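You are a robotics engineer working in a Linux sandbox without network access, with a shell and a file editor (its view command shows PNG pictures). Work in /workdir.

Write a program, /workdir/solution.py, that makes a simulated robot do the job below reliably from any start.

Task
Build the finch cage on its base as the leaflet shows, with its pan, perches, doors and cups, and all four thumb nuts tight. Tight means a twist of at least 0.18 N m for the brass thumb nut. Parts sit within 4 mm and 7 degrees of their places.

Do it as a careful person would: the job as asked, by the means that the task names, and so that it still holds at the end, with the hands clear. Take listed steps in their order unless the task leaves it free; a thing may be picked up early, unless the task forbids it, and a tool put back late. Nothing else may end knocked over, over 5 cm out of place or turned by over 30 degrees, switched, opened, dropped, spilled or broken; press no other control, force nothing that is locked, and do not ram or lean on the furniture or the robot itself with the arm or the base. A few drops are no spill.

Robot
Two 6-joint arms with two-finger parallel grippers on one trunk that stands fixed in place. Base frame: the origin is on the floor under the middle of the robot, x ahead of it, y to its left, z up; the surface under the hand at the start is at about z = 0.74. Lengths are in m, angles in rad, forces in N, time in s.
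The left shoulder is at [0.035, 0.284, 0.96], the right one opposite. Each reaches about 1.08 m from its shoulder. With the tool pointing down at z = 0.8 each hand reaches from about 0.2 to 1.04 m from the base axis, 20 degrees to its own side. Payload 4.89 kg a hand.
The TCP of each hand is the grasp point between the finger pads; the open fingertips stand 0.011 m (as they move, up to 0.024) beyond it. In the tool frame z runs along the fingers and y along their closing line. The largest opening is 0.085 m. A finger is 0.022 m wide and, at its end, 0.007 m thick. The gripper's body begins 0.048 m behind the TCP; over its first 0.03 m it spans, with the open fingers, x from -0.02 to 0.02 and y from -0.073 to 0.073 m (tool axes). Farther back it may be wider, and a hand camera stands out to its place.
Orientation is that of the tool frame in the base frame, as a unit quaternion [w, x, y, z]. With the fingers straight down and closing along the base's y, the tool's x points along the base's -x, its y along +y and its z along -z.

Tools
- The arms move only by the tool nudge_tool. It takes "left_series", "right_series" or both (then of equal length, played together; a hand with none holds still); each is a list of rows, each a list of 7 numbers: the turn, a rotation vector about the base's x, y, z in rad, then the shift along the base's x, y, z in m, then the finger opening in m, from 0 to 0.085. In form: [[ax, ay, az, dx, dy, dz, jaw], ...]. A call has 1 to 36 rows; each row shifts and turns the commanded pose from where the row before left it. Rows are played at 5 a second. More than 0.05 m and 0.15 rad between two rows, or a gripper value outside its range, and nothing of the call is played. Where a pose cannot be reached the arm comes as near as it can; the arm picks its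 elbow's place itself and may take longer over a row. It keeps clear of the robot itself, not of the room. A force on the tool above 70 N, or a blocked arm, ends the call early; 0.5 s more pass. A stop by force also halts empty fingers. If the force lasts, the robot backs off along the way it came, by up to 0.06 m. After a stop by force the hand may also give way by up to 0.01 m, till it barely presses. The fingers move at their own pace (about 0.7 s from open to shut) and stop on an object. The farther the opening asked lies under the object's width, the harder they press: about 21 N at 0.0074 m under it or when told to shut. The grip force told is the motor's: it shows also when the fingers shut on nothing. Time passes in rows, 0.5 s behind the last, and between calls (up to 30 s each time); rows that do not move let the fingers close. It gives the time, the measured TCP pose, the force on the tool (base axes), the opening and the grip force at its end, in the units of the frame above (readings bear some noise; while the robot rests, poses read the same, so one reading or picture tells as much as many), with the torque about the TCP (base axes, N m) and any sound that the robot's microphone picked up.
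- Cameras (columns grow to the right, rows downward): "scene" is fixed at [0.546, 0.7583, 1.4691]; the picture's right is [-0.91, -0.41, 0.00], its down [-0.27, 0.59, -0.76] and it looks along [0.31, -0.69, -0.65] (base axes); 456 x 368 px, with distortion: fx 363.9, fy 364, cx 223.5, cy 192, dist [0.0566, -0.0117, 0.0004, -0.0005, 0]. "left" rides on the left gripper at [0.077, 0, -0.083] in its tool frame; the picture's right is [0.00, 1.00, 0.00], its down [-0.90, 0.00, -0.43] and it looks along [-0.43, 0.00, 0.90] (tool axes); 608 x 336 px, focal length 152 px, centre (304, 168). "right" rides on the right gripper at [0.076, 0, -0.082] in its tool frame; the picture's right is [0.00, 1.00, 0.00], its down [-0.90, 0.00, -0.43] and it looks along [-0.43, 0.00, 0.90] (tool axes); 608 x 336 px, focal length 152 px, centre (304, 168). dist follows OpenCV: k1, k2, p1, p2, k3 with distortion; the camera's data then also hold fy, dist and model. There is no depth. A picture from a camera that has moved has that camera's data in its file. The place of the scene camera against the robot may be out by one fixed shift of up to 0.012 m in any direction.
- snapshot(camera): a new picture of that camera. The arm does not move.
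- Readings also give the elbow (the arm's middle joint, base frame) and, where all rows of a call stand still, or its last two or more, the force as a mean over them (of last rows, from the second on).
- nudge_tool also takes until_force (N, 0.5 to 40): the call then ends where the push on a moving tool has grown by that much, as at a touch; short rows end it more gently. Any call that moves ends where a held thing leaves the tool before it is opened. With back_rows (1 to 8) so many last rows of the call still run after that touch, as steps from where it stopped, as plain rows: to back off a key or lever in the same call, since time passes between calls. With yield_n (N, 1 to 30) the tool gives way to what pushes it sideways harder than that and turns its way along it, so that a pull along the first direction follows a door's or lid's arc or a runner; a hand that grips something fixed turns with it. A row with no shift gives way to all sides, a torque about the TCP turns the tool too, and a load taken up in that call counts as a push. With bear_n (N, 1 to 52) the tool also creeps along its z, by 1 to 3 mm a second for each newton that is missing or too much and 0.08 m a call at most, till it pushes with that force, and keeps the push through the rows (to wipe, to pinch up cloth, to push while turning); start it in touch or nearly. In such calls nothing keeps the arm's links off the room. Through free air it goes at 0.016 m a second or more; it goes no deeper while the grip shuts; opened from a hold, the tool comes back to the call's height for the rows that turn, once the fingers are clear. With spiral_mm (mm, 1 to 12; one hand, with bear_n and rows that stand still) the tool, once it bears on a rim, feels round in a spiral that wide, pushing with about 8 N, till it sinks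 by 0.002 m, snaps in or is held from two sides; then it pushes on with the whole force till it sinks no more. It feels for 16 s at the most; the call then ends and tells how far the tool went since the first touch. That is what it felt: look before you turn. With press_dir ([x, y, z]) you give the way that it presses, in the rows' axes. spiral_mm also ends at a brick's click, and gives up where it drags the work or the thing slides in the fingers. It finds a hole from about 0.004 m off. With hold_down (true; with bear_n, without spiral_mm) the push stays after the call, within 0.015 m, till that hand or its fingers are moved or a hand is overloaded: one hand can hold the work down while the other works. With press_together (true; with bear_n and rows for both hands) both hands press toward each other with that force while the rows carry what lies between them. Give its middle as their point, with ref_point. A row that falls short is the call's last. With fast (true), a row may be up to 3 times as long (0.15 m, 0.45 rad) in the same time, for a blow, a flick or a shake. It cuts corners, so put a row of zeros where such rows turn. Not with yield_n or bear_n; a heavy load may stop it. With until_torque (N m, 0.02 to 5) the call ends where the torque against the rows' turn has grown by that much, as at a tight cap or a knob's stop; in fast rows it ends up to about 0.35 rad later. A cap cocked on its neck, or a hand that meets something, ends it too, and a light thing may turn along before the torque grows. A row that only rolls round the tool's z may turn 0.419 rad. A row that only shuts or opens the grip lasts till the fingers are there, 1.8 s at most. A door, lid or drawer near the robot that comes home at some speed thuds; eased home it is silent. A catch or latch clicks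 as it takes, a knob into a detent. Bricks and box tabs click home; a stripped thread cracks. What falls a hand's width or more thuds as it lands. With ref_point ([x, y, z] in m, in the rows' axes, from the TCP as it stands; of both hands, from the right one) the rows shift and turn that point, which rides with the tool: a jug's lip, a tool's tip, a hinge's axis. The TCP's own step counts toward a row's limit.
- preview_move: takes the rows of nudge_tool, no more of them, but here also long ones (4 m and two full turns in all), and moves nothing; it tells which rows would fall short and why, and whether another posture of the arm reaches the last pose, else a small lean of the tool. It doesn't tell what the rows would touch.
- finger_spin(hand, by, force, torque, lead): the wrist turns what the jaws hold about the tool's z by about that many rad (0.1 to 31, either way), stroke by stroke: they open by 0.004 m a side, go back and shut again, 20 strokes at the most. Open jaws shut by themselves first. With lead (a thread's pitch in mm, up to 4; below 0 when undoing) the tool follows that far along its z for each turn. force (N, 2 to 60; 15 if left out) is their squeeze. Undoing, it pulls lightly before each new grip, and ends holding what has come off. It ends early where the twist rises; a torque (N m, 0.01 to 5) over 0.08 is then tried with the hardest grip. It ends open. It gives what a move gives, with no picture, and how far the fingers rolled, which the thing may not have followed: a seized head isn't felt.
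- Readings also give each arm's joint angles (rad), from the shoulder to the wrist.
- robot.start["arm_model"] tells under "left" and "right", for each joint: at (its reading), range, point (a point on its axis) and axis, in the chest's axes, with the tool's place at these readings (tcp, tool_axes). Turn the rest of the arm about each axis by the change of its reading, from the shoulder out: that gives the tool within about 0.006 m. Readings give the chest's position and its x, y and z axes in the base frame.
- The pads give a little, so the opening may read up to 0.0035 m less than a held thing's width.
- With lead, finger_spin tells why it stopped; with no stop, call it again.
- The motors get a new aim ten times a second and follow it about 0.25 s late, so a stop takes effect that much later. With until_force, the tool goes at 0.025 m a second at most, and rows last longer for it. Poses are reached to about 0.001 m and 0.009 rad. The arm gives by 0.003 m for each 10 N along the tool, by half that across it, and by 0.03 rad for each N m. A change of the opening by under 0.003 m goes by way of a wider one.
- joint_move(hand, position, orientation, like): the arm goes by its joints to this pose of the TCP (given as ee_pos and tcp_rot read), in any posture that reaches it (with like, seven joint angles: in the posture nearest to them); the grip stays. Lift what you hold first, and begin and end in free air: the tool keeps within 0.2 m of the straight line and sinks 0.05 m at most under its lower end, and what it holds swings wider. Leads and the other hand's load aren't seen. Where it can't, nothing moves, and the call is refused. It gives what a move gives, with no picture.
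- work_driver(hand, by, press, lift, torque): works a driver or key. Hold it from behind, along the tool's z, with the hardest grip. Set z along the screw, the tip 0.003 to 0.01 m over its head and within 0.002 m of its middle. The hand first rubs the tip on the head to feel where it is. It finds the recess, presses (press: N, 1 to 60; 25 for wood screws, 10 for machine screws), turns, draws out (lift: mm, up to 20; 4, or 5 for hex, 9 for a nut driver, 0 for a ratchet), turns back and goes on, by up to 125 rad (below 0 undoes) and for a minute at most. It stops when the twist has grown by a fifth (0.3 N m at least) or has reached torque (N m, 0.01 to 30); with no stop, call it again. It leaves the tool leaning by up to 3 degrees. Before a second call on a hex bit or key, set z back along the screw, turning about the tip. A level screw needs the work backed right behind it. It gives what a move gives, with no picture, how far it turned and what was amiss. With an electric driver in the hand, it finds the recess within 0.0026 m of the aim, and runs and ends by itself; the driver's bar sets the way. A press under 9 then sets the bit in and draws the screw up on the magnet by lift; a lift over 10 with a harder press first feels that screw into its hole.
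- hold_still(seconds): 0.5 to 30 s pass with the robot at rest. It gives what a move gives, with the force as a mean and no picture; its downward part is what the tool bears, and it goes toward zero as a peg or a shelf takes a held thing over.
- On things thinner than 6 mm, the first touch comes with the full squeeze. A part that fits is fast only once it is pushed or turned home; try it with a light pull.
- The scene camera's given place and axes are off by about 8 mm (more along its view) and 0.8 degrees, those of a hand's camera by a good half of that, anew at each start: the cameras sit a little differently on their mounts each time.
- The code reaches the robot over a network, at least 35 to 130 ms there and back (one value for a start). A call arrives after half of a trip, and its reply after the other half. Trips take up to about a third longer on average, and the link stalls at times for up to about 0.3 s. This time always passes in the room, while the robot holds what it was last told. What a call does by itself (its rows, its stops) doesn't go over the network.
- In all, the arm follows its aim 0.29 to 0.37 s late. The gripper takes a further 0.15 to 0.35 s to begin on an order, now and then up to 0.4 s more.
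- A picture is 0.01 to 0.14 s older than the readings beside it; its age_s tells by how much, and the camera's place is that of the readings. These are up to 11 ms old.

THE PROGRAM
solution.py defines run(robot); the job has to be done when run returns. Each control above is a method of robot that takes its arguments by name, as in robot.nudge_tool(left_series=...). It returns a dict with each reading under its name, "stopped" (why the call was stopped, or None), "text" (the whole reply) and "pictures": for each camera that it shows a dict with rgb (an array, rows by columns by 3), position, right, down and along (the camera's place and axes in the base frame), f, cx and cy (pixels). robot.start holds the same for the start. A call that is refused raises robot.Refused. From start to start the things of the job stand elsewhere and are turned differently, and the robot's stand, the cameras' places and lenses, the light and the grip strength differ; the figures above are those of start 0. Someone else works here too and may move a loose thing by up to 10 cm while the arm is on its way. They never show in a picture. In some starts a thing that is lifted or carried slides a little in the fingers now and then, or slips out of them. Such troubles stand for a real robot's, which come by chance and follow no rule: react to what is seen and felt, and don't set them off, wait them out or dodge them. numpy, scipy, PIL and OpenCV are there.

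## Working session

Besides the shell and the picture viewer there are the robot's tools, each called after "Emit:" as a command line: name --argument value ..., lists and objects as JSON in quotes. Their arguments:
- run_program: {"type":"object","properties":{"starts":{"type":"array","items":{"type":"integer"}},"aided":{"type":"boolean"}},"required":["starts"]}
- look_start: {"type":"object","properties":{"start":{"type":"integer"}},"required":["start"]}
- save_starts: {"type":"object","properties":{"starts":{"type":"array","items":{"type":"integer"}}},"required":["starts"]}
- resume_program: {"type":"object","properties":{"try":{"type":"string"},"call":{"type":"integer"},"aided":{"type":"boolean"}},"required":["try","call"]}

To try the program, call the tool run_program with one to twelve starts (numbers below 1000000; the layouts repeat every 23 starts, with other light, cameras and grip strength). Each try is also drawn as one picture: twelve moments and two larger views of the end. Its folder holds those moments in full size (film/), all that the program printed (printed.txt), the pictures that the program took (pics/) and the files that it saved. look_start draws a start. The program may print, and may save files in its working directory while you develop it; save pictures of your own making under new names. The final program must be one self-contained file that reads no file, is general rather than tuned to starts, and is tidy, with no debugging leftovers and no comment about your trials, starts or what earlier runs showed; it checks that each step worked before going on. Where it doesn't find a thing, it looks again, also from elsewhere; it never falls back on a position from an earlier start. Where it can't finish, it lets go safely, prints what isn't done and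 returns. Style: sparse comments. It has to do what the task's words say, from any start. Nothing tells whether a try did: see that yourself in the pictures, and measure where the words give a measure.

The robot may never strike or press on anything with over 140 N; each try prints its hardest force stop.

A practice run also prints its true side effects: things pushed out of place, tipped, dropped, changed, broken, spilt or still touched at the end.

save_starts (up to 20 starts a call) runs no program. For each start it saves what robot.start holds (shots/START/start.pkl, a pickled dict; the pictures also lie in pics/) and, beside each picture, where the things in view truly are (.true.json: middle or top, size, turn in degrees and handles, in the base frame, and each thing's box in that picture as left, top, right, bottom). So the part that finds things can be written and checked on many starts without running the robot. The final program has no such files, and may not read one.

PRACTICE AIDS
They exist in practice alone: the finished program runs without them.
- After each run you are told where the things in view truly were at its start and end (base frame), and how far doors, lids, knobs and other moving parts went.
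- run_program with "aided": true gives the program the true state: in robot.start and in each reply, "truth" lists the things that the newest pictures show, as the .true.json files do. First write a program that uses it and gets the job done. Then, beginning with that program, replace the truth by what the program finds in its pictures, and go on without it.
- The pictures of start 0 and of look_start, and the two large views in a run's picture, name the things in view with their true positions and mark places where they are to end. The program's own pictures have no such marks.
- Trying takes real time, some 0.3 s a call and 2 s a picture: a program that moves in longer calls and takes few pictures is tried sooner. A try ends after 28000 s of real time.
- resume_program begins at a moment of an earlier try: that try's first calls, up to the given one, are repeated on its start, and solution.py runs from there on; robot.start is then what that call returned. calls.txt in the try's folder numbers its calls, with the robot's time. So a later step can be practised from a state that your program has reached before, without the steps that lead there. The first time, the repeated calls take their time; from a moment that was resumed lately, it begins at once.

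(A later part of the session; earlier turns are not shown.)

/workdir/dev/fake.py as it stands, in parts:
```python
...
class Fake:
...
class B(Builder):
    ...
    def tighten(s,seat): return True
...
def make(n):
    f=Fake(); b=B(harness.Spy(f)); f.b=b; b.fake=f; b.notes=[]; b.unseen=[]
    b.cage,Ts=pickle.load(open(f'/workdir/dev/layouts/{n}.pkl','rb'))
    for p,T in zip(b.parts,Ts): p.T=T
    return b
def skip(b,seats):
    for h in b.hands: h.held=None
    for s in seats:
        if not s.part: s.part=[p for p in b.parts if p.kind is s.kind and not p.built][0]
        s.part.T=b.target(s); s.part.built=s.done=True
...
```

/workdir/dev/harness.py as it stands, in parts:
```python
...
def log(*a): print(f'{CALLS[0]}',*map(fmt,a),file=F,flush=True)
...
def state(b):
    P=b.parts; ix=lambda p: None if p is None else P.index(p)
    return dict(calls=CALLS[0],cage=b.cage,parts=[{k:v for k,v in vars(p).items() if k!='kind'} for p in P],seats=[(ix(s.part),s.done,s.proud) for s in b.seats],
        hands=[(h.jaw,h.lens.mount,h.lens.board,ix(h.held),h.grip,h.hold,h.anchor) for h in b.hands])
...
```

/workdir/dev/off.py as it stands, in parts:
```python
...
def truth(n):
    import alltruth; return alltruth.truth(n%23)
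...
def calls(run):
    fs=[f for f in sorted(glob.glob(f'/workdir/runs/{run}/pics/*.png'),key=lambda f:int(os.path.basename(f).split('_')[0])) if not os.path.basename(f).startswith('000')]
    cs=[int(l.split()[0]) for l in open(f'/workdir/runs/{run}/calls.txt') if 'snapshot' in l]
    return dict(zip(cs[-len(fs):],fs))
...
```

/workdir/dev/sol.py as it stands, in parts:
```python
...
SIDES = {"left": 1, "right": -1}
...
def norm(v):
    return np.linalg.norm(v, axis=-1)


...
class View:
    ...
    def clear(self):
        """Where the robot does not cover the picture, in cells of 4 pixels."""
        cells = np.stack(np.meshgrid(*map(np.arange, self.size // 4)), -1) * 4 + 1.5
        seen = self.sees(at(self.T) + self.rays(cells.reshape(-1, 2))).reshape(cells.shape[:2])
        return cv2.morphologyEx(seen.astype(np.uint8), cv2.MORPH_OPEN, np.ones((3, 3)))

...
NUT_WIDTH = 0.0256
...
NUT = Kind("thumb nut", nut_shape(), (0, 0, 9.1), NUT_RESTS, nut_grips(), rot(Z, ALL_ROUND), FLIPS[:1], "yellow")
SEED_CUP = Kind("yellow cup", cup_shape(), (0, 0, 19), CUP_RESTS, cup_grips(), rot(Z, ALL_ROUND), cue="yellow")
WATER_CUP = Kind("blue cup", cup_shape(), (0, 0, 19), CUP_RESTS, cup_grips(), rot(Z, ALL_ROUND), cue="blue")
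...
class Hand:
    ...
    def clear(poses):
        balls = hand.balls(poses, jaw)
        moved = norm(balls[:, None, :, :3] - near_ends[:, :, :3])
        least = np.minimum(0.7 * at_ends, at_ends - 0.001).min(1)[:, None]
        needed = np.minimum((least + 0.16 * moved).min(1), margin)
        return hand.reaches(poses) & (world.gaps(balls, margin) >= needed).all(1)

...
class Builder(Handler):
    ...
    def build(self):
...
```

```bash
cd /workdir/dev; cat fuzz.py; sed -n 1,60p fake.py; cp ../solution.py ../finals/v3.py; python3 -c "
for l in (0,1,3,4,5,9,10,11,15,19,22): print(l,[n for n in range(400,720) if n%23==l][:14:2])"
```

```text
# planner test with random slides, pivots and failed grasps: python3 fuzz.py seed layout..
from fake import *
import fake
class B3(B):
    take_measure=Builder.take_measure
    def snap_both(s): return []
    def measure(s,h,v,*a,**k):
        r=s.r; kind=h.held.kind
        if s.fresh and s.slid.get(h.held,0)<2 and r.random()<(.7,.25)[s.slid.get(h.held,0)]:
            s.slid[h.held]=s.slid.get(h.held,0)+1
            d=r.uniform(.2,1)*(.028 if kind is POST else .005 if kind in (NUT,PERCH,PAN,ROOF) else .008 if kind is DOOR else .014); g=-h.T[2,:3]*(1,0,1); a=r.normal()*(8 if kind in (POST,DOOR) else 4)
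            piv=np.array([0,0,fingertip(h.width)-.011]); h.grip=shift(d*g)@about(piv,rot(Y,a))@h.grip
            if kind in (BACK,FRONT) and .015<h.width<.03 and r.random()<.7: h.firm=False; h.grip=about(piv,rot(X,r.normal()*5)@rot(Z,r.normal()*5))@h.grip
        s.fresh=False
    def close_on(s,h,p,T,g):
        key=(p,round(at(T)[0],2),round(at(T)[1],2),round(at(T)[2],2),round(T[0,2],1),round(T[1,2],1))
        if s.bad.setdefault(key,s.r.random()<.12): raise Trouble('miss')
        super().close_on(h,p,T,g); s.fresh=True
    def feel_in(s,h,seat,home):
        ok=super().feel_in(h,seat,home)
        if not ok: s.notes.append('NOTIN '+seat.name)
        return ok and s.r.random()>.06
fake.B=B3
if __name__=='__main__':
  only=[a for a in sys.argv[2:] if not a.isdigit()]
  for n in [a for a in sys.argv[2:] if a.isdigit()]:
    harness.F=open(f'/tmp/fuzz{n}.log','w'); b=make(n); t=time.time(); b.slid={}; b.bad={}; out=[]
    for i,g in enumerate(list(b.steps)):
        b.seats=g; b.steps=[g]; b.notes=[]; b.r=np.random.default_rng([int(sys.argv[1]),int(n),i]); b.random=np.random.default_rng(i)
        if not only or any(o in g[0].kind.name for o in only):
            try: b.build()
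            except Trouble: b.notes.append('FAILED')
            except Exception: b.notes.append('CRASH '+traceback.format_exc()[-500:])
        N=[x.split(': ')[-1][:-1].replace('the ','') if x[0]=='[' else x[:2] if x[:2]=='HO' else x for x in b.notes]
        if len(N)>7 or any(x!='HO' and x!='miss' and 'shifted' not in x and 'would not' not in x for x in N): out.append(f'\n   {g[0].name}: '+','.join('sh' if 'shifted' in x else x for x in N))
        skip(b,b.seats)
    print(n,f'cpu{time.time()-t:.0f}',*out,flush=True)
# kinematic test of the planner: python3 fake.py layout.. 
from off import *
import harness,traceback
from harness import log
import sol
class Fake:
    Refused=RuntimeError
    def __init__(s):
        s.start=dict(pickle.load(open('/workdir/shots/0/start.pkl','rb'))); s.t=0; s.state=dict(s.start); s.state.update(left_force=[-3,0,3],right_force=[-3,0,3]); s.b=None; s.turned=0; s.want=None
    def nudge_tool(s,**kw):
        for h in SIDES:
            if h+'_series' in kw:
                w,x,y,z=s.state[h+'_tcp_rot']; T=pose(Rotation.from_quat([x,y,z,w]).as_matrix(),s.state[h+'_ee_pos']); stop=None
                for r in kw[h+'_series']:
                    k=3 if kw.get('fast') else 1
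                    assert norm(r[:3])<=.15*k and norm(r[3:6])<=.05*k,r
                    s.t+=.2
                    if 'until_torque' in kw:
                        s.turned+=norm(r[:3])
                        if s.turned>6.1*2*np.pi: stop='torque grew'; break
                    T=pose((turn(r[:3])@T)[:3,:3],at(T)+r[3:6])
                hand=[x for x in s.b.hands if x.name==h][0]
                q=Rotation.from_matrix(T[:3,:3]).as_quat(); s.state[h+'_tcp_rot']=[q[3],*q[:3]]; s.state[h+'_ee_pos']=at(T)
                W=[w for w in WIDTHS if abs(max(0,w-SQUEEZE)-r[6])<1e-6]
                s.state[h+'_width']=r[6] if not W else hand.hold['width'] if hand.held else s.want if s.want in W and len(kw[h+'_series'])==1 else r[6]
        s.t+=.7
        return dict(s.state,stopped=stop,time_s=s.t)
WIDTHS=sorted({float(w) for k in KIT for w in k.grips['width']})
class B(Builder):
    def snap(s,h): return type('V',(),dict(T=h.T@CAMERA))
    def locate(s,p):
        if p.T is None:
            if p.fell_from is None: raise Trouble('unknown')
            p.T=s.lastT; p.fell_from=None
        v=s.look(p.kind.points(p.T),2)
        if len(v)<2: s.notes.append('fewviews '+p.kind.name)
        return v
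    def confirm(s,*a): pass
    def measure(s,*a): pass
    def follow_base(s,*a): pass
    def refit(s,*a): return 1
    def in_place(s,*a): return True
    def take_measure(s,*a): pass
    def start_thread(s,h,seat,home): s.slide(h,home()); return True
    def tighten(s,seat): return True
    def feel(s,h,goal,*a): return super().feel(h,shift(-.038*Z)@h.T if apart(goal,h.T)[0]>.29 else goal,*a)
    def let_go(s,h): s.lastT=h.T@h.grip; super().let_go(h)
    def close_on(s,h,p,T,g): s.fake.want=float(g['width']); s.fake.turned=0; super().close_on(h,p,T,g)
    def hand_over(s,g,seats): s.notes.append('HO:'+g.held.kind.name); return super().hand_over(g,seats)
    def aim(s,*a):
        r=super().aim(*a)
        if not r: s.notes.append('noaim')
        elif a[0].other.held: log('watch',norm(at(a[0].T@CAMERA)-a[1].mean(0)),unit(at(a[0].T@CAMERA)-a[1].mean(0))@a[0].other.T[:3,1])
        return r
    def add(s,seats):
        try: super().add(seats)
        except Trouble as t:
            if os.environ.get('DBG'): raise KeyError(s)
            s.notes.append(f'[{seats[0].name}: {t}]'); raise
def make(n):
0 [414, 460, 506, 552, 598, 644, 690]
1 [415, 461, 507, 553, 599, 645, 691]
3 [417, 463, 509, 555, 601, 647, 693]
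4 [418, 464, 510, 556, 602, 648, 694]
5 [419, 465, 511, 557, 603, 649, 695]
9 [400, 446, 492, 538, 584, 630, 676]
10 [401, 447, 493, 539, 585, 631, 677]
11 [402, 448, 494, 540, 586, 632, 678]
15 [406, 452, 498, 544, 590, 636, 682]
19 [410, 456, 502, 548, 594, 640, 686]
22 [413, 459, 505, 551, 597, 643, 689]
```

```bash
cd /workdir/dev; cat > /tmp/ttight.py <<'EOF'
import sys; sys.path.insert(0,'/workdir/dev')
from fake import *
nt=Fake.nudge_tool; L=[]
def n2(s,**kw):
    r=nt(s,**kw); L.append((len(kw.get('left_series') or kw.get('right_series')),[k for k in kw if 'series' not in k],round(max(norm(np.array(x[:3])) for x in (kw.get('left_series') or kw.get('right_series'))),3)))
    for h in SIDES:
        if abs(r[h+'_width']-.0136)<.001: r[h+'_width']=s.state[h+'_width']=NUT_WIDTH
    return r
Fake.nudge_tool=n2
for st in (0,9):
    harness.F=open('/tmp/log.txt','w'); b=make(st%23); harness.QUIET=True
    first=[g for g in b.steps if g[0].kind not in (NUT,SEED_CUP,WATER_CUP)]; skip(b,sum(first,[]))
    def t(seat,b=b):
        b.fake.turned=0; L.clear(); r=Builder.tighten(b,seat); print(r,len(L),L[2:6],L[-6:]); return r
    b.tighten=t
    b.build()
EOF
python3 /tmp/ttight.py | cut -c1-330
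```

```text
True 68 [(3, ['yield_n'], np.float64(0.0)), (15, ['yield_n', 'until_torque'], np.float64(0.14)), (6, ['fast'], np.float64(0.419)), (3, ['yield_n'], np.float64(0.0))] [(1, ['yield_n'], np.float64(0.0)), (1, [], np.float64(0.0)), (20, ['until_torque'], np.float64(0.035)), (1, [], np.float64(0.0)), (1, [], np.float64(0.0)), (3, [],
True 68 [(3, ['yield_n'], np.float64(0.0)), (15, ['yield_n', 'until_torque'], np.float64(0.14)), (6, ['fast'], np.float64(0.419)), (3, ['yield_n'], np.float64(0.0))] [(1, ['yield_n'], np.float64(0.0)), (1, [], np.float64(0.0)), (20, ['until_torque'], np.float64(0.035)), (1, [], np.float64(0.0)), (1, [], np.float64(0.0)), (3, [],
True 36 [(3, ['yield_n'], np.float64(0.0)), (22, ['yield_n', 'until_torque'], np.float64(0.14)), (21, ['yield_n', 'until_torque'], np.float64(0.14)), (16, ['fast'], np.float64(0.419))] [(1, ['yield_n'], np.float64(0.0)), (1, [], np.float64(0.0)), (20, ['until_torque'], np.float64(0.035)), (1, [], np.float64(0.0)), (1, [], np.floTraceback (most recent call last):
  File "/tmp/ttight.py", line 16, in <module>
    b.build()
    ~~~~~~~^^
  File "/workdir/dev/sol.py", line 2008, in build
    self.add(seats)
    ~~~~~~~~^^^^^^^
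  File "/workdir/dev/fake.py", line 56, in add
    try: super().add(seats)
         ~~~~~~~~~~~^^^^^^^
  File "/workdir/dev/sol.py", line 2020, in add
    hand = next((hand for hand in self.hands if hand.held), None) or self.pick_up(seats)
                                                                     ~~~~~~~~~~~~^^^^^^^
  File "/workdir/dev/sol.py", line 1910, in pick_up
    views = self.locate(part)
  File "/workdir/dev/fake.py", line 33, in locate
    if p.fell_from is None: raise Trouble('unknown')
                            ^^^^^^^^^^^^^^^^^^^^^^^^
sol.Trouble: unknown
```

Emit:
run_program --starts '[414,446,494,544]'

```text
start 414: the program ran to its end; ended at 1736 s after 742 calls; force stops 0; side effects: none; picture: runs/033_start414/film.png
truly, at the start (base frame, m): zinc sand pan middle [0.745, 0.0, 0.763], turned -90.0 degrees; grooved post middle [0.915, 0.225, 0.824], turned -90.0 degrees; grooved post middle [0.915, -0.225, 0.824], turned -90.0 degrees; grooved post middle [0.915, 0.287, 0.824], turned -90.0 degrees; grooved post middle [0.915, -0.287, 0.824], turned -90.0 degrees; cage front middle [1.003, 0.333, 0.821], turned -90.0 degrees; cage back middle [1.071, 0.333, 0.821], turned 90.0 degrees; ringed cage end middle [0.719, 0.413, 0.768], turned 6.0 degrees; yellow seed cup middle [0.915, 0.466, 0.759], turned 16.0 degrees; sliding mesh door middle [0.769, 0.306, 0.763], turned 76.0 degrees; wooden perch middle [0.754, -0.265, 0.769], turned 0.0 degrees; ringed cage end middle [0.724, -0.376, 0.772], turned 3.0 degrees; blue water cup middle [0.87, -0.398, 0.771], turned -101.0 degrees; sliding mesh door middle [0.837, 0.286, 0.782], turned -72.0 degrees; wooden perch middle [0.819, -0.265, 0.769], turned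 0.0 degrees; cage roof middle [1.044, -0.375, 0.776], turned -81.0 degrees
truly, at the end (base frame, m): zinc sand pan middle [0.878, 0.001, 0.769], turned -90.0 degrees; grooved post middle [0.975, 0.1, 0.854], turned 0.0 degrees; grooved post middle [0.975, -0.1, 0.854], turned -179.0 degrees; grooved post middle [0.845, 0.101, 0.854], turned -90.0 degrees; grooved post middle [0.845, -0.099, 0.854], turned -90.0 degrees; cage front middle [0.846, 0.0, 0.855], turned -90.0 degrees; cage back middle [0.968, 0.001, 0.855], turned 90.0 degrees; ringed cage end middle [0.911, 0.124, 0.855], turned 179.0 degrees; yellow seed cup middle [0.911, 0.126, 0.86], turned -75.0 degrees; sliding mesh door middle [0.832, -0.046, 0.821], turned -90.0 degrees; wooden perch middle [0.908, 0.045, 0.883], turned 90.0 degrees; ringed cage end middle [0.91, -0.124, 0.855], turned 0.0 degrees; blue water cup middle [0.911, -0.127, 0.86], turned 34.0 degrees; sliding mesh door middle [0.831, 0.046, 0.821], turned -90.0 degrees; wooden perch middle [0.908, -0.044, 0.883], turned -90.0 degrees; cage roof middle [0.91, 0.0, 0.95], turned -90.0 degrees
Trying again: the fingers did not get hold of the thumb nut.
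The cage is built and its nuts are tight.

start 446: the program ran to its end; ended at 1720 s after 715 calls; force stops 0; side effects: none; picture: runs/033_start446/film.png
truly, at the start (base frame, m): zinc sand pan middle [0.695, 0.1, 0.763], turned -90.0 degrees; grooved post middle [0.865, 0.325, 0.824], turned -90.0 degrees; grooved post middle [0.865, -0.125, 0.824], turned -90.0 degrees; grooved post middle [0.865, 0.387, 0.824], turned -90.0 degrees; grooved post middle [0.865, -0.187, 0.824], turned -90.0 degrees; cage front middle [0.953, 0.433, 0.821], turned -90.0 degrees; cage back middle [1.021, 0.433, 0.821], turned 90.0 degrees; ringed cage end middle [0.679, 0.436, 0.77], turned -73.0 degrees; yellow seed cup middle [0.787, 0.292, 0.771], turned 165.0 degrees; sliding mesh door middle [0.934, 0.576, 0.748], turned 179.0 degrees; wooden perch middle [0.704, -0.165, 0.769], turned 0.0 degrees; ringed cage end middle [0.723, -0.387, 0.763], turned -73.0 degrees; blue water cup middle [0.909, -0.368, 0.76], turned -176.0 degrees; sliding mesh door middle [0.888, 0.488, 0.763], turned -155.0 degrees; wooden perch middle [0.769, -0.165, 0.769], turned 0.0 degrees; cage roof middle [1.074, -0.281, 0.776], turned -116.0 degrees
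truly, at the end (base frame, m): zinc sand pan middle [0.828, 0.1, 0.769], turned -90.0 degrees; grooved post middle [0.925, 0.2, 0.854], turned -180.0 degrees; grooved post middle [0.925, 0.0, 0.854], turned -1.0 degrees; grooved post middle [0.796, 0.2, 0.854], turned -90.0 degrees; grooved post middle [0.795, 0.001, 0.854], turned -89.0 degrees; cage front middle [0.797, 0.1, 0.855], turned -90.0 degrees; cage back middle [0.919, 0.1, 0.855], turned 90.0 degrees; ringed cage end middle [0.861, 0.223, 0.855], turned 180.0 degrees; yellow seed cup middle [0.86, 0.227, 0.86], turned 29.0 degrees; sliding mesh door middle [0.781, 0.055, 0.821], turned -90.0 degrees; wooden perch middle [0.859, 0.145, 0.883], turned 90.0 degrees; ringed cage end middle [0.86, -0.024, 0.855], turned 0.0 degrees; blue water cup middle [0.86, -0.027, 0.86], turned -30.0 degrees; sliding mesh door middle [0.782, 0.145, 0.821], turned -90.0 degrees; wooden perch middle [0.858, 0.055, 0.883], turned -90.0 degrees; cage roof middle [0.86, 0.1, 0.95], turned -90.0 degrees
The cage is built and its nuts are tight.

start 494: the program ran to its end; ended at 1769 s after 704 calls; force stops 0; side effects: none; picture: runs/033_start494/film.png
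truly, at the start (base frame, m): zinc sand pan middle [0.695, 0.0, 0.763], turned -90.0 degrees; grooved post middle [0.865, 0.225, 0.824], turned -90.0 degrees; grooved post middle [0.865, -0.225, 0.824], turned -90.0 degrees; grooved post middle [0.865, 0.287, 0.824], turned -90.0 degrees; grooved post middle [0.865, -0.287, 0.824], turned -90.0 degrees; cage front middle [0.953, 0.333, 0.821], turned -90.0 degrees; cage back middle [1.021, 0.333, 0.821], turned 90.0 degrees; ringed cage end middle [0.806, 0.42, 0.776], turned -119.0 degrees; yellow seed cup middle [0.882, 0.381, 0.771], turned -156.0 degrees; sliding mesh door middle [0.641, 0.152, 0.763], turned 139.0 degrees; wooden perch middle [0.704, -0.265, 0.769], turned 0.0 degrees; ringed cage end middle [0.697, -0.432, 0.768], turned -164.0 degrees; blue water cup middle [0.854, -0.435, 0.771], turned -162.0 degrees; sliding mesh door middle [0.658, 0.302, 0.763], turned 83.0 degrees; wooden perch middle [0.769, -0.265, 0.769], turned 0.0 degrees; cage roof middle [1.041, -0.36, 0.776], turned -29.0 degrees
truly, at the end (base frame, m): zinc sand pan middle [0.827, 0.0, 0.769], turned -90.0 degrees; grooved post middle [0.924, 0.1, 0.854], turned -180.0 degrees; grooved post middle [0.924, -0.1, 0.854], turned 0.0 degrees; grooved post middle [0.793, 0.1, 0.854], turned -90.0 degrees; grooved post middle [0.794, -0.1, 0.854], turned -90.0 degrees; cage front middle [0.794, -0.001, 0.855], turned -90.0 degrees; cage back middle [0.917, 0.0, 0.855], turned 90.0 degrees; ringed cage end middle [0.858, 0.124, 0.855], turned -180.0 degrees; yellow seed cup middle [0.859, 0.127, 0.86], turned 123.0 degrees; sliding mesh door middle [0.779, 0.044, 0.822], turned -90.0 degrees; wooden perch middle [0.855, 0.045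, 0.883], turned -90.0 degrees; ringed cage end middle [0.858, -0.123, 0.855], turned 0.0 degrees; blue water cup middle [0.859, -0.127, 0.86], turned -71.0 degrees; sliding mesh door middle [0.779, -0.046, 0.822], turned -90.0 degrees; wooden perch middle [0.856, -0.045, 0.883], turned -90.0 degrees; cage roof middle [0.859, -0.001, 0.95], turned -90.0 degrees
The cage is built and its nuts are tight.

start 544: the program ran to its end; ended at 1707 s after 754 calls; force stops 0; side effects: none; picture: runs/033_start544/film.png
truly, at the start (base frame, m): zinc sand pan middle [0.695, 0.05, 0.763], turned -90.0 degrees; grooved post middle [0.865, 0.275, 0.824], turned -90.0 degrees; grooved post middle [0.865, -0.175, 0.824], turned -90.0 degrees; grooved post middle [0.865, 0.337, 0.824], turned -90.0 degrees; grooved post middle [0.865, -0.237, 0.824], turned -90.0 degrees; cage front middle [0.953, 0.383, 0.821], turned -90.0 degrees; cage back middle [1.021, 0.383, 0.821], turned 90.0 degrees; ringed cage end middle [0.669, 0.257, 0.772], turned -137.0 degrees; yellow seed cup middle [0.855, 0.48, 0.771], turned -150.0 degrees; sliding mesh door middle [0.732, 0.259, 0.763], turned 89.0 degrees; wooden perch middle [0.704, -0.215, 0.769], turned 0.0 degrees; ringed cage end middle [0.726, -0.463, 0.758], turned -2.0 degrees; blue water cup middle [0.863, -0.419, 0.759], turned -64.0 degrees; sliding mesh door middle [0.809, 0.261, 0.76], turned -100.0 degrees; wooden perch middle [0.769, -0.215, 0.769], turned 0.0 degrees; cage roof middle [1.062, -0.326, 0.776], turned -16.0 degrees
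truly, at the end (base frame, m): zinc sand pan middle [0.828, 0.051, 0.769], turned -90.0 degrees; grooved post middle [0.924, 0.151, 0.854], turned -180.0 degrees; grooved post middle [0.924, -0.049, 0.854], turned 0.0 degrees; grooved post middle [0.795, 0.151, 0.854], turned -89.0 degrees; grooved post middle [0.795, -0.049, 0.854], turned -90.0 degrees; cage front middle [0.796, 0.052, 0.855], turned -90.0 degrees; cage back middle [0.917, 0.051, 0.855], turned 90.0 degrees; ringed cage end middle [0.861, 0.175, 0.855], turned 180.0 degrees; yellow seed cup middle [0.861, 0.177, 0.86], turned 115.0 degrees; sliding mesh door middle [0.781, 0.007, 0.821], turned -90.0 degrees; wooden perch middle [0.857, 0.096, 0.883], turned 90.0 degrees; ringed cage end middle [0.86, -0.072, 0.855], turned 0.0 degrees; blue water cup middle [0.86, -0.076, 0.86], turned 21.0 degrees; sliding mesh door middle [0.781, 0.097, 0.821], turned -90.0 degrees; wooden perch middle [0.857, 0.007, 0.883], turned -91.0 degrees; cage roof middle [0.859, 0.051, 0.95], turned -90.0 degrees
The cage is built and its nuts are tight.
```

```bash
cd /workdir/dev; cat tr.py; for s in 13 18 36 41; do echo == $s; grep "== \|ease" ../runs/032_start$s/log.txt | tail -7 | cut -c1-40 | tr '\n' ';'; echo; python3 - <<EOF
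import ast
last=None
for l in open('/workdir/runs/032_start$s/truth.txt'):
    n,r=l.split(' ',1); T=ast.literal_eval(r)
    P=[t[1] for t in T if 'post' in t[0] and t[1] and t[1][2]>.85]
    if len(P)<4: continue
    cx=sum(p[0] for p in P)/4
    g=lambda w:[round((t[1][0]-cx)*1e3,1) for t in T if w in t[0] and t[1]]
    if len(g('perch'))<2 or max(map(abs,g('perch')))>10 or not g('cage front') or not g('cage back'): continue
    row=(round(cx,4),g('perch'),g('cage front'),g('cage back'))
    if row!=last: print(n,*row,end=' | ')
    last=row
EOF
echo; done; grep -n "def perch_shape" -A8 ../src/40_parts.py; grep -n "def panel\|def bracket\|def post_shape" -A12 ../src/40_parts.py | head -70
```

```text
# python3 tr.py RUN word[,word] from to  -> truth relative to the cage, on change only
import sys,numpy as np,alltruth
run,words,a,b=sys.argv[1],sys.argv[2].split(','),int(sys.argv[3]),int(sys.argv[4])
c=[x for x in alltruth.truth(int(run.split('start')[1])%23) if 'pan' in x['name']][0]['centre']; C=np.array([c[0]+.165,c[1],.752])
seen=set()
for l in open(f'/workdir/runs/{run}/truth.txt'):
    k,r=l.split(' ',1)
    if a<=int(k)<=b:
        o=[f"{w}{((np.array(c)-C)*1e3).round(1).tolist()}{y}{'' if t is None else 't%s'%t}".replace(' ','').replace('.0,',',').replace('.0]',']') for n,c,y,t in eval(r) for w in words if w in n.split() and c]
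        n=[x for x in o if x not in seen]; seen|=set(o)
        if n: print(k,*n)
== 13
405 == right door 871s cpu95 07:52;438 == roof 948s cpu100 07:54;460 == rear left thumb nut 996s cpu102 0;546 == front left thumb nut 1176s cpu107;595 == nudge 1291s;595 ease right [0.2 0.2] [0.9 0.0 -0.3];607 ease right [0.2 0.2] [0.9 0.0 -0.3];
356 0.9097 [-0.7, 0.3] [-63.7] [59.3] | 360 0.9097 [-1.7, 0.3] [-63.7] [59.3] | 362 0.9097 [-0.7, 0.3] [-63.7] [59.3] | 401 0.9097 [-1.7, 0.3] [-63.7] [59.3] | 433 0.9095 [-1.5, 0.5] [-64.5] [59.5] | 434 0.9095 [-0.5, 1.5] [-63.5] [59.5] | 457 0.9095 [-1.5, 1.5] [-63.5] [59.5] | 474 0.9095 [-1.5, 0.5] [-63.5] [59.5] | 483 0.9097 [-1.7, 0.3] [-63.7] [59.3] | 484 0.9095 [-1.5, 0.5] [-63.5] [59.5] | 485 0.91 [-2.0, 0.0] [-64.0] [59.0] | 492 0.9103 [-2.2, -0.2] [-64.3] [58.7] | 494 0.9105 [-1.5, 0.5] [-63.5] [58.5] | 495 0.9105 [-2.5, -0.5] [-64.5] [58.5] | 497 0.9105 [-1.5, 0.5] [-63.5] [58.5] | 498 0.9105 [-1.5, 0.5] [-64.5] [58.5] | 499 0.9105 [-2.5, -0.5] [-64.5] [58.5] | 500 0.9107 [-1.7, 0.3] [-63.7] [59.3] | 501 0.9105 [-2.5, 0.5] [-64.5] [58.5] | 502 0.9105 [-2.5, -0.5] [-64.5] [58.5] | 503 0.9115 [-2.5, -0.5] [-64.5] [58.5] | 504 0.9105 [-2.5, -0.5] [-64.5] [58.5] | 506 0.9115 [-2.5, -0.5] [-64.5] [58.5] | 507 0.9105 [-2.5, -0.5] [-64.5] [58.5] | 509 0.9105 [-2.5, 0.5] [-63.5] [59.5] | 510 0.9105 [-2.5, -0.5] [-64.5] [58.5] | 512 0.9115 [-2.5, -0.5] [-64.5] [58.5] | 513 0.9107 [-2.7, 0.3] [-63.7] [59.3] | 514 0.9105 [-2.5, -0.5] [-64.5] [58.5] | 515 0.9115 [-2.5, -0.5] [-64.5] [58.5] | 516 0.9105 [-2.5, -0.5] [-64.5] [58.5] | 518 0.9115 [-2.5, -0.5] [-64.5] [58.5] | 519 0.9105 [-2.5, -0.5] [-64.5] [58.5] | 521 0.9115 [-3.5, -0.5] [-64.5] [58.5] | 522 0.9105 [-2.5, -0.5] [-64.5] [58.5] | 524 0.9107 [-2.7, 0.3] [-63.7] [59.3] | 525 0.9105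 [-2.5, -0.5] [-64.5] [58.5] | 527 0.9107 [-2.7, 0.3] [-63.7] [59.3] | 528 0.9105 [-3.5, -0.5] [-64.5] [58.5] | 530 0.9107 [-2.7, -0.7] [-63.7] [59.3] | 531 0.9105 [-3.5, -0.5] [-64.5] [58.5] | 537 0.9093 [-3.2, -1.2] [-64.3] [58.7] | 538 0.91 [-3.0, -1.0] [-64.0] [59.0] | 561 0.9103 [-3.2, -1.2] [-64.3] [58.7] | 562 0.91 [-3.0, -1.0] [-64.0] [59.0] | 568 0.91 [-4.0, -1.0] [-64.0] [59.0] | 569 0.91 [-3.0, -1.0] [-64.0] [59.0] | 570 0.91 [-4.0, -1.0] [-64.0] [59.0] | 603 0.91 [-3.0, -1.0] [-64.0] [59.0] | 604 0.91 [-3.0, 0.0] [-64.0] [59.0] | 605 0.91 [-2.0, 0.0] [-63.0] [59.0] | 607 0.91 [-3.0, -1.0] [-63.0] [59.0] | 610 0.91 [-2.0, 0.0] [-63.0] [59.0] | 611 0.91 [-2.0, -1.0] [-63.0] [59.0] | 
== 18
329 == right door 699s cpu78 07:47;363 == roof 770s cpu83 07:49;384 == front right thumb nut 814s cpu85 ;435 == rear right thumb nut 936s cpu89 0;521 == nudge 1115s;521 ease left [0.2 0.2] [0.9 0.0 -0.3];526 ease left [0.2 0.2] [0.9 0.0 -0.3];
284 0.8598 [-1.8, 0.2] [-62.7] [59.3] | 285 0.8598 [-2.8, 0.2] [-62.7] [59.3] | 287 0.8598 [-1.8, 0.2] [-62.7] [59.3] | 290 0.8598 [-0.8, 0.2] [-62.7] [59.3] | 291 0.8598 [-1.8, 0.2] [-62.7] [59.3] | 292 0.8598 [-0.8, 0.2] [-62.7] [59.3] | 325 0.8598 [-1.8, -0.8] [-63.7] [59.3] | 326 0.8598 [-0.8, 0.2] [-62.7] [59.3] | 358 0.8603 [-0.3, -0.3] [-62.3] [58.7] | 359 0.8603 [-1.3, -0.3] [-62.3] [58.7] | 360 0.8603 [-1.3, -1.3] [-63.3] [58.7] | 380 0.86 [-2.0, -1.0] [-63.0] [59.0] | 398 0.8595 [-1.5, -1.5] [-62.5] [58.5] | 413 0.8598 [-1.8, -1.8] [-62.7] [58.3] | 414 0.8598 [-1.8, -0.8] [-62.7] [58.3] | 417 0.8598 [-1.8, -1.8] [-62.7] [58.3] | 451 0.8598 [-1.8, -0.8] [-62.7] [58.3] | 452 0.8595 [-1.5, -1.5] [-62.5] [58.5] | 453 0.8598 [-1.8, -1.8] [-62.7] [58.3] | 457 0.8595 [-1.5, -1.5] [-62.5] [58.5] | 458 0.8605 [-2.5, -1.5] [-63.5] [58.5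] | 460 0.8598 [-1.8, -1.8] [-62.7] [58.3] | 461 0.8598 [-2.8, -1.8] [-62.7] [58.3] | 462 0.8598 [-1.8, -1.8] [-62.7] [58.3] | 467 0.86 [-2.0, -2.0] [-63.0] [58.0] | 469 0.8593 [-2.3, -1.3] [-62.3] [58.7] | 470 0.86 [-2.0, -2.0] [-63.0] [58.0] | 472 0.8598 [-1.8, -1.8] [-62.7] [58.3] | 473 0.8588 [-2.8, -1.8] [-62.7] [58.3] | 474 0.8598 [-1.8, -0.8] [-62.7] [58.3] | 478 0.8598 [-1.8, -1.8] [-62.7] [58.3] | 480 0.86 [-2.0, -2.0] [-63.0] [58.0] | 481 0.8598 [-1.8, -1.8] [-62.7] [58.3] | 483 0.86 [-2.0, -2.0] [-63.0] [58.0] | 485 0.8598 [-1.8, -1.8] [-62.7] [58.3] | 486 0.8605 [-2.5, -1.5] [-62.5] [58.5] | 487 0.8598 [-1.8, -1.8] [-62.7] [58.3] | 488 0.8605 [-2.5, -2.5] [-63.5] [58.5] | 490 0.859 [-2.0, -2.0] [-63.0] [59.0] | 491 0.86 [-2.0, -2.0] [-63.0] [58.0] | 497 0.8605 [-1.5, -1.5] [-62.5] [58.5] | 499 0.86 [-2.0, -2.0] [-63.0] [58.0] | 500 0.86 [-1.0, -2.0] [-62.0] [59.0] | 501 0.8603 [-2.3, -2.3] [-63.3] [58.7] | 502 0.8598 [-2.8, -2.8] [-63.7] [58.3] | 503 0.8588 [-2.8, -2.8] [-62.7] [58.3] | 504 0.8598 [-1.8, -1.8] [-62.7] [58.3] | 508 0.8595 [-2.5, -2.5] [-63.5] [58.5] | 509 0.8598 [-1.8, -2.8] [-62.7] [58.3] | 511 0.8595 [-2.5, -2.5] [-63.5] [58.5] | 512 0.86 [-2.0, -2.0] [-63.0] [58.0] | 525 0.86 [-1.0, -1.0] [-62.0] [59.0] | 526 0.86 [-2.0, -2.0] [-63.0] [58.0] | 529 0.86 [-1.0, -1.0] [-62.0] [59.0] | 530 0.86 [-2.0, -2.0] [-63.0] [58.0] | 
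== 36
382 == right door 791s cpu90 07:50;421 == roof 877s cpu96 07:52;443 == rear left thumb nut 924s cpu99 07;536 == front left thumb nut 1146s cpu102;591 == nudge 1302s;591 ease right [0.2 0.2] [0.9 0.0 -0.3];596 ease right [0.2 0.2] [0.9 0.0 -0.3];
338 0.9105 [-0.5, 0.5] [-62.5] [58.5] | 342 0.9105 [1.5, 0.5] [-62.5] [58.5] | 346 0.9105 [0.5, 0.5] [-63.5] [58.5] | 358 0.9105 [0.5, 0.5] [-62.5] [58.5] | 377 0.9105 [0.5, 0.5] [-63.5] [58.5] | 378 0.9105 [0.5, 1.5] [-62.5] [58.5] | 379 0.9105 [0.5, 0.5] [-63.5] [58.5] | 415 0.9105 [-0.5, 0.5] [-63.5] [58.5] | 440 0.9107 [-0.7, 0.3] [-63.7] [58.3] | 457 0.9105 [-0.5, 0.5] [-63.5] [58.5] | 458 0.91 [-1.0, 0.0] [-64.0] [59.0] | 459 0.9105 [-0.5, 0.5] [-63.5] [58.5] | 465 0.9107 [-0.7, 0.3] [-63.7] [58.3] | 466 0.9107 [-0.7, -0.7] [-63.7] [58.3] | 467 0.9105 [-0.5, -0.5] [-63.5] [58.5] | 468 0.9105 [-0.5, 0.5] [-63.5] [58.5] | 469 0.9107 [-0.7, 0.3] [-63.7] [58.3] | 472 0.91 [0.0, 0.0] [-63.0] [59.0] | 474 0.9105 [-0.5, -0.5] [-63.5] [58.5] | 475 0.91 [0.0, 0.0] [-63.0] [59.0] | 477 0.9107 [-0.7, -0.7] [-63.7] [58.3] | 480 0.9105 [-0.5, -0.5] [-63.5] [58.5] | 481 0.9107 [-0.7, -0.7] [-63.7] [58.3] | 493 0.9105 [-0.5, -0.5] [-63.5] [58.5] | 495 0.9107 [-0.7, -0.7] [-63.7] [58.3] | 496 0.9103 [-1.2, -0.2] [-63.3] [58.7] | 497 0.9105 [-1.5, -0.5] [-63.5] [58.5] | 498 0.9107 [-0.7, -0.7] [-63.7] [58.3] | 499 0.9103 [-1.2, -0.2] [-63.3] [58.7] | 501 0.9107 [-0.7, -0.7] [-63.7] [58.3] | 502 0.9105 [-0.5, -0.5] [-63.5] [58.5] | 504 0.9105 [-1.5, -0.5] [-63.5] [58.5] | 505 0.9105 [-0.5, -0.5] [-63.5] [58.5] | 511 0.9105 [-1.5, -0.5] [-63.5] [58.5] | 522 0.9107 [-1.7, -0.7] [-63.7] [58.3] | 526 0.9105 [-1.5, -0.5] [-63.5] [58.5] | 530 0.9107 [-1.7, -0.7] [-63.7] [58.3] | 549 0.9105 [-1.5, -0.5] [-63.5] [58.5] | 552 0.9107 [-1.7, -0.7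] [-63.7] [58.3] | 557 0.9105 [-1.5, -0.5] [-63.5] [58.5] | 562 0.9107 [-1.7, -0.7] [-63.7] [58.3] | 565 0.9105 [-1.5, -0.5] [-63.5] [58.5] | 570 0.911 [-1.0, -1.0] [-63.0] [58.0] | 571 0.9107 [-1.7, -0.7] [-63.7] [58.3] | 575 0.9105 [-1.5, -0.5] [-63.5] [58.5] | 579 0.9103 [-1.2, -0.2] [-63.3] [58.7] | 582 0.9105 [-1.5, -0.5] [-63.5] [58.5] | 595 0.9105 [0.5, 0.5] [-62.5] [59.5] | 596 0.9105 [-1.5, -0.5] [-63.5] [58.5] | 599 0.9107 [0.3, 0.3] [-62.7] [59.3] | 600 0.9107 [-1.7, -0.7] [-63.7] [58.3] | 
== 41
327 == right door 686s cpu78 07:47;365 == roof 768s cpu83 07:49;386 == front right thumb nut 816s cpu85 ;443 == rear right thumb nut 982s cpu88 0;536 == nudge 1208s;536 ease left [0.2 0.2] [0.9 0.0 -0.3];547 ease left [0.2 0.2] [0.9 0.0 -0.3];
283 0.86 [1.0, 1.0] [-63.0] [60.0] | 287 0.86 [-0.0, 1.0] [-63.0] [60.0] | 288 0.86 [1.0, 1.0] [-63.0] [60.0] | 289 0.86 [2.0, 1.0] [-63.0] [60.0] | 290 0.86 [1.0, 1.0] [-63.0] [60.0] | 322 0.86 [-0.0, -0.0] [-64.0] [59.0] | 323 0.86 [1.0, 1.0] [-64.0] [60.0] | 324 0.86 [1.0, 1.0] [-63.0] [60.0] | 356 0.86 [1.0, 1.0] [-64.0] [60.0] | 357 0.86 [1.0, 1.0] [-64.0] [59.0] | 382 0.86 [1.0, -0.0] [-64.0] [59.0] | 401 0.8598 [0.2, 0.2] [-63.7] [59.3] | 403 0.86 [-0.0, -0.0] [-64.0] [59.0] | 404 0.8598 [0.2, 0.2] [-63.7] [59.3] | 414 0.86 [1.0, -0.0] [-64.0] [59.0] | 415 0.8598 [0.2, 0.2] [-63.7] [59.3] | 457 0.86 [-0.0, -0.0] [-64.0] [59.0] | 459 0.86 [1.0, -0.0] [-64.0] [59.0] | 460 0.86 [-0.0, -0.0] [-64.0] [59.0] | 466 0.8598 [0.2, 0.2] [-63.7] [59.3] | 472 0.8595 [0.5, 0.5] [-63.5] [58.5] | 474 0.8595 [0.5, 0.5] [-63.5] [59.5] | 481 0.8595 [0.5, -0.5] [-64.5] [58.5] | 484 0.8598 [0.2, -0.8] [-63.7] [59.3] | 486 0.86 [-0.0, -0.0] [-64.0] [59.0] | 487 0.8595 [0.5, -0.5] [-63.5] [58.5] | 490 0.8595 [0.5, 0.5] [-63.5] [59.5] | 493 0.8595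 [0.5, -0.5] [-64.5] [58.5] | 495 0.8595 [0.5, 0.5] [-63.5] [59.5] | 496 0.8595 [-0.5, -0.5] [-64.5] [58.5] | 498 0.8595 [-0.5, -0.5] [-63.5] [58.5] | 499 0.8595 [-0.5, -0.5] [-63.5] [59.5] | 502 0.8595 [-0.5, -0.5] [-64.5] [58.5] | 504 0.8593 [-0.3, -0.3] [-64.3] [58.7] | 507 0.8595 [-0.5, -0.5] [-63.5] [58.5] | 510 0.8593 [-0.3, -0.3] [-64.3] [58.7] | 511 0.8595 [-0.5, -0.5] [-64.5] [58.5] | 513 0.8595 [-0.5, -0.5] [-63.5] [58.5] | 514 0.8598 [-0.8, -0.8] [-63.7] [59.3] | 522 0.8595 [-0.5, -0.5] [-63.5] [58.5] | 523 0.8593 [-0.3, -0.3] [-64.3] [58.7] | 526 0.8598 [-0.8, -0.8] [-63.7] [59.3] | 527 0.8595 [-0.5, -0.5] [-63.5] [58.5] | 528 0.8595 [-0.5, -0.5] [-63.5] [59.5] | 530 0.8598 [-0.8, -0.8] [-63.7] [59.3] | 545 0.8598 [0.2, 0.2] [-62.7] [59.3] | 546 0.8598 [1.2, 0.2] [-62.7] [60.3] | 547 0.8598 [-0.8, -0.8] [-63.7] [59.3] | 550 0.8598 [1.2, 0.2] [-62.7] [60.3] | 551 0.8598 [-0.8, -0.8] [-63.7] [59.3] | 
139:def perch_shape():
140-    s = Shape(7)
141-    s.bar(-54 * X, 54 * X, 4.9)
142-    s.solid(both(61.5), both(5), both(5), CLEAR)
143-    s.spacing = 2
144-    for end in both(X):
145-        s.group = TELLTALE
146-        s.circle(60.8 * end, 4.8, end, weight=1.5, count=10)
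147-        s.group = DETAIL
62:def post_shape():
63-    s = Shape(10)
64-    s.outline(both(9.8), both(9.8), (0, 144))
65-    s.solid(both(10), both(10), (0, 144))
66-    s.group = TELLTALE
67-    for out in (X, Y, -X, -Y):
68-        s.line(9.3 * out + 6 * Z, 9.3 * out + 136 * Z, out, out, kind=GROOVE, radius=2.2)
69-    s.group = DETAIL
70-    for (z, up), (u, v), a, k in itertools.product(((0, -Z), (144, Z)), ((X, Y), (Y, X)), both(1), (*both(4), *both(9.9))):
71-        s.line(k * u + 4 * a * v + z * Z, k * u + 9.5 * a * v + z * Z, up, up)
72-    return s
73-
74-
75:def panel_shape(width, mesh_from=3):
76-    """A mesh panel standing on z = 0, its outer face towards +y."""
77-    s = Shape(9)
78-    x = width / 2 - 1.5
79-    s.wire((-x, 0, 1.5), (x, 0, 1.5), (x, 0, 136.5), (-x, 0, 136.5), (-x, 0, 1.5), radius=1.5)
80-    s.solid(both(width / 2), both(1.5), (0, 138), MESH)
81-    s.group = DETAIL
82-    xs = 12.7 * np.arange(-int(x / 12.7), int(x / 12.7) + 1)
83-    zs = [z for z in 69 + 12.7 * np.arange(-5, 6) if z > mesh_from]
84-    for x in xs:
85-        s.wire((x, 0.5, zs[0]), (x, 0.5, zs[-1]), radius=0.45, weight=0.5, count=len(zs) - 1)
86-    for z in zs:
87-        s.wire((xs[0], -0.5, z), (xs[-1], -0.5, z), radius=0.45, weight=0.5, count=len(xs) - 1)
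```

View /workdir/runs/033_start494/film.png

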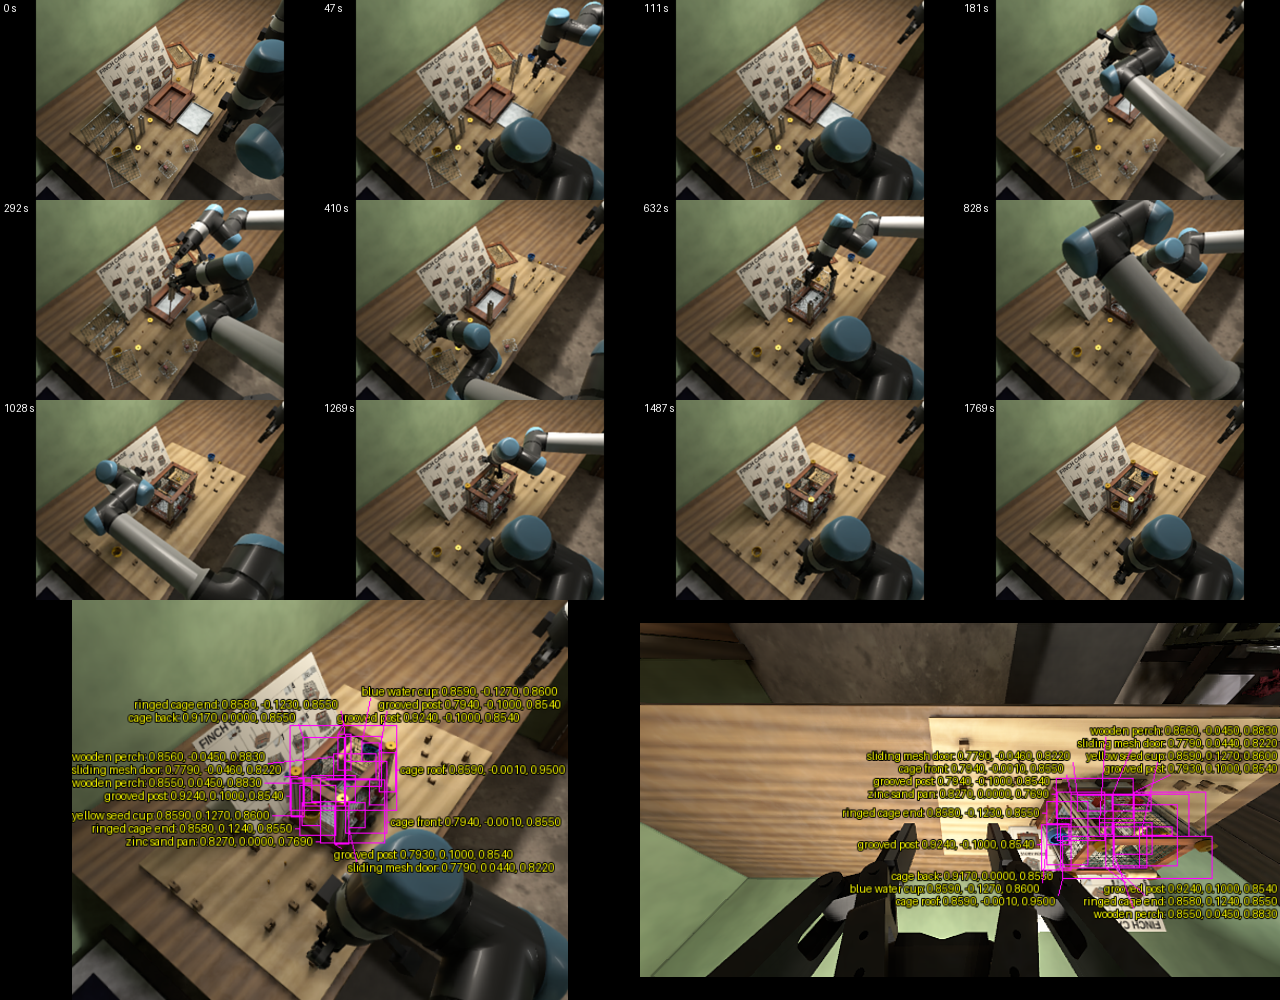

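```bash
cd /workdir/dev; time python3 nutchk.py 033_start414 033_start446 2>&1 | cut -c1-200 & cd /workdir/dev; python3 nutchk.py 033_start494 033_start544 2>&1 | cut -c1-200; wait; ls ../runs/033_start414; sed -n 1,3p ../runs/033_start414/calls.txt | cut -c1-250
```

```text
033_start494 | [67, 67, 44, 47] | rear left 0.67[0.1, -0.2, -0.7] | rear right 0.62[-0.1, 1.2, -1.1] | front left 0.64[-0.2, -0.4, 0.5] | front right 0.66[-0.7, -0.0, -0.3]
033_start544 | [62, 67, 53, 44] | rear left 0.73[-0.7, 1.0, -0.5] | rear right 0.75[0.0, 0.3, -1.0] | front left 0.76[-1.1, 1.0, -1.3] | front right 0.75[-0.4, 0.8, -1.0]
033_start414 | [76, 85, 44, 44] | rear left 0.69[0.5, 0.5, -0.4] | rear right 0.64[0.3, 0.1, -0.9] | front left 0.61[0.8, 0.3, -0.1] | front right 0.69[-0.3, 0.0, 0.0]
033_start446 | [58, 78, 44, 45] | rear left 0.76[-1.3, -0.1, 0.4] | rear right 0.70[-0.2, 0.0, -1.0] | front left 0.70[-0.3, 0.2, -0.2] | front right 0.76[-0.3, 0.3, -0.2]
calls.txt
film
film.png
pics
printed.txt
solution.py
1 0.1 s snapshot
2 0.2 s snapshot
3 2.1 s nudge_tool
real	0m23.221s
user	0m22.372s
sys	0m0.392s
```

```bash
cd /workdir/dev; cat nutchk.py; python3 - <<'EOF'
for s in (414,446,494,544):
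    L=[l.split() for l in open(f'/workdir/runs/033_start{s}/calls.txt')]
    t=[float(l[1]) for l in L]; k=[l[3] for l in L]
    i=0
    while i<len(L):
        j=i
        while j<len(L) and k[j]=='nudge_tool': j+=1
        if j-i>35: print(s,i,j,' '.join('%.1f'%(t[m]-t[m-1]) for m in range(j-22,j)))
        i=j+1
EOF
```

```text
# python3 nutchk.py RUN.. : nut offsets from their seated places, measured in the last pictures of a try
from off import *
ims=[]
for run in sys.argv[1:]:
    ids=sorted({int(os.path.basename(f).split('_')[0]) for f in glob.glob(f'/workdir/runs/{run}/pics/*.png')})
    V=views(run,ids=ids[1:26]); L={v.hand:v.lens for v in V}; r=np.random.default_rng(0)
    C=calibrate_afresh(V,shift(trueC(int(run.split('start')[1]))),r); learn_board_colour(V,C)
    c=calls(run); K=sorted(c); after=[i for i in range(1,len(K)) if K[i]-K[i-1]>30]; gaps=[K[i]-K[i-1] for i in after]; seats=sum(leaflet(),[]); row=[]; out=[]
    for s in seats:
        if s.kind is not NUT: continue
        P=[(FIXTURE.boxes,C)]+[(t.kind.shape.boxes,C@t.T) for t in seats if t is not s and t.kind in (ROOF,POST,NUT)]; T=C@s.T
        i=min(after,key=lambda i:min(norm(at(load(c[k],L).tool)-at(T)) for k in K[i:i+2])); W=[load(c[k],L,.04) for k in sorted({*K[-14:],*[K[j+d] for j in after if j>=i for d in (0,1)]}) if k>=K[i]]
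        U=sorted([v for v in W if len(shown(v,NUT.shape,T,P))>.15*len(NUT.shape.marks) and hue([v],NUT,T)>.2],key=lambda v:norm(at(v.T)-at(T)))[:4]
        sc,F=max((fit(U,NUT,T@mm(0,0,z),P,np.array([.5,.5,2,.1,.1,.1]),shift(at(T)),3) for z in (0,3,6)),key=lambda f:f[0])
        out.append('%s %.2f%s'%(s.name[:-10],sc,((at(F)-at(T))*1e3).round(1).tolist()))
        v=U[0]; u=v.project(NUT.centre(T)[None])[0]; h=int(v.f*.035/carry(inv(v.T),at(T)[None])[0,2])
        im=cv2.resize(cv2.getRectSubPix(v.rgb[...,::-1].copy(),(2*h,2*h),tuple(u)),(220,220),interpolation=cv2.INTER_CUBIC)[::-1,::-1].copy(); cv2.putText(im,run.split('_')[1][5:]+' '+s.name[:-10],(3,14),0,.5,(0,255,0),1); ims.append(im)
    print(run,gaps,*out,sep=' | ',flush=True)
flow(ims,W=1800)
414 394 469 3.2 1.7 3.7 2.5 1.7 3.7 2.3 1.9 4.1 3.8 1.9 3.9 2.5 1.8 3.8 2.4 0.9 1.5 2.0 1.5 0.9 1.3
414 497 581 2.9 1.7 3.7 2.9 1.7 4.1 2.4 1.7 3.7 3.0 1.9 3.7 3.1 1.9 1.1 1.6 0.9 1.5 5.1 1.9 0.9 1.3
414 595 638 1.9 5.1 4.9 4.3 1.7 5.1 4.9 4.3 1.9 5.6 4.8 4.4 1.7 5.1 6.9 4.3 0.9 1.3 2.0 1.4 0.9 1.3
414 652 695 1.8 5.5 4.8 4.8 1.7 5.1 4.9 4.3 1.9 5.1 4.9 4.3 1.7 6.8 1.0 3.2 0.9 1.3 4.3 1.9 0.9 1.3
446 404 461 2.9 1.6 5.7 3.0 1.7 4.9 2.9 1.7 4.9 2.7 1.7 4.9 3.6 1.9 2.4 1.7 0.9 1.5 1.5 1.3 0.9 1.3
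446 474 551 1.9 4.1 2.9 1.7 4.1 2.6 1.9 3.7 2.5 1.9 2.1 2.0 0.9 1.3 4.7 1.3 2.5 1.3 4.8 1.7 0.9 1.3
446 565 608 1.9 5.1 4.9 4.1 1.7 5.1 4.9 4.3 1.7 6.1 4.9 4.3 1.7 5.9 1.4 2.9 0.9 1.3 1.4 1.5 0.9 1.3
446 622 666 1.9 5.1 5.1 4.3 1.7 5.1 5.1 4.3 1.9 5.5 5.1 4.3 1.7 5.1 1.0 2.9 0.9 1.3 1.1 1.3 0.9 1.3
494 395 461 2.6 1.9 4.8 2.5 2.0 4.4 2.7 2.0 4.4 3.7 1.9 4.8 2.4 2.0 4.6 2.5 1.0 1.5 4.0 2.4 1.0 1.4
494 475 541 2.7 2.0 4.4 2.7 1.9 4.8 2.9 2.0 4.4 3.0 2.0 5.4 2.9 1.9 3.6 2.1 1.0 2.4 1.5 1.4 1.0 1.5
494 555 598 2.0 5.2 5.0 4.4 1.8 5.3 5.0 4.6 1.8 5.7 5.0 4.2 2.0 6.0 1.1 3.0 1.0 1.6 3.8 1.4 1.1 1.4
494 612 658 1.8 5.2 5.1 4.4 2.0 5.2 5.1 4.4 2.0 5.6 5.0 4.5 2.0 5.2 7.0 4.5 1.0 1.4 3.7 1.4 1.0 1.5
544 446 507 2.7 1.6 5.0 3.3 1.7 4.6 2.8 1.9 4.7 3.2 1.8 4.7 2.8 1.7 1.1 2.3 0.8 1.2 1.5 1.3 0.8 1.3
544 521 587 3.1 1.8 4.1 2.3 1.7 4.8 2.6 1.7 4.1 3.1 1.9 4.1 3.8 1.7 3.5 2.7 0.9 1.5 1.0 1.2 0.9 1.2
544 600 652 1.9 5.0 5.1 4.2 1.6 5.1 5.0 4.3 1.6 5.1 5.0 4.2 1.7 5.0 4.4 3.8 0.9 1.4 1.6 1.2 0.9 1.2
544 665 708 1.9 5.0 4.8 4.3 1.8 5.1 4.8 4.3 1.6 5.1 4.8 4.7 1.8 5.1 6.8 4.4 0.9 1.4 1.9 1.2 0.9 1.2
```

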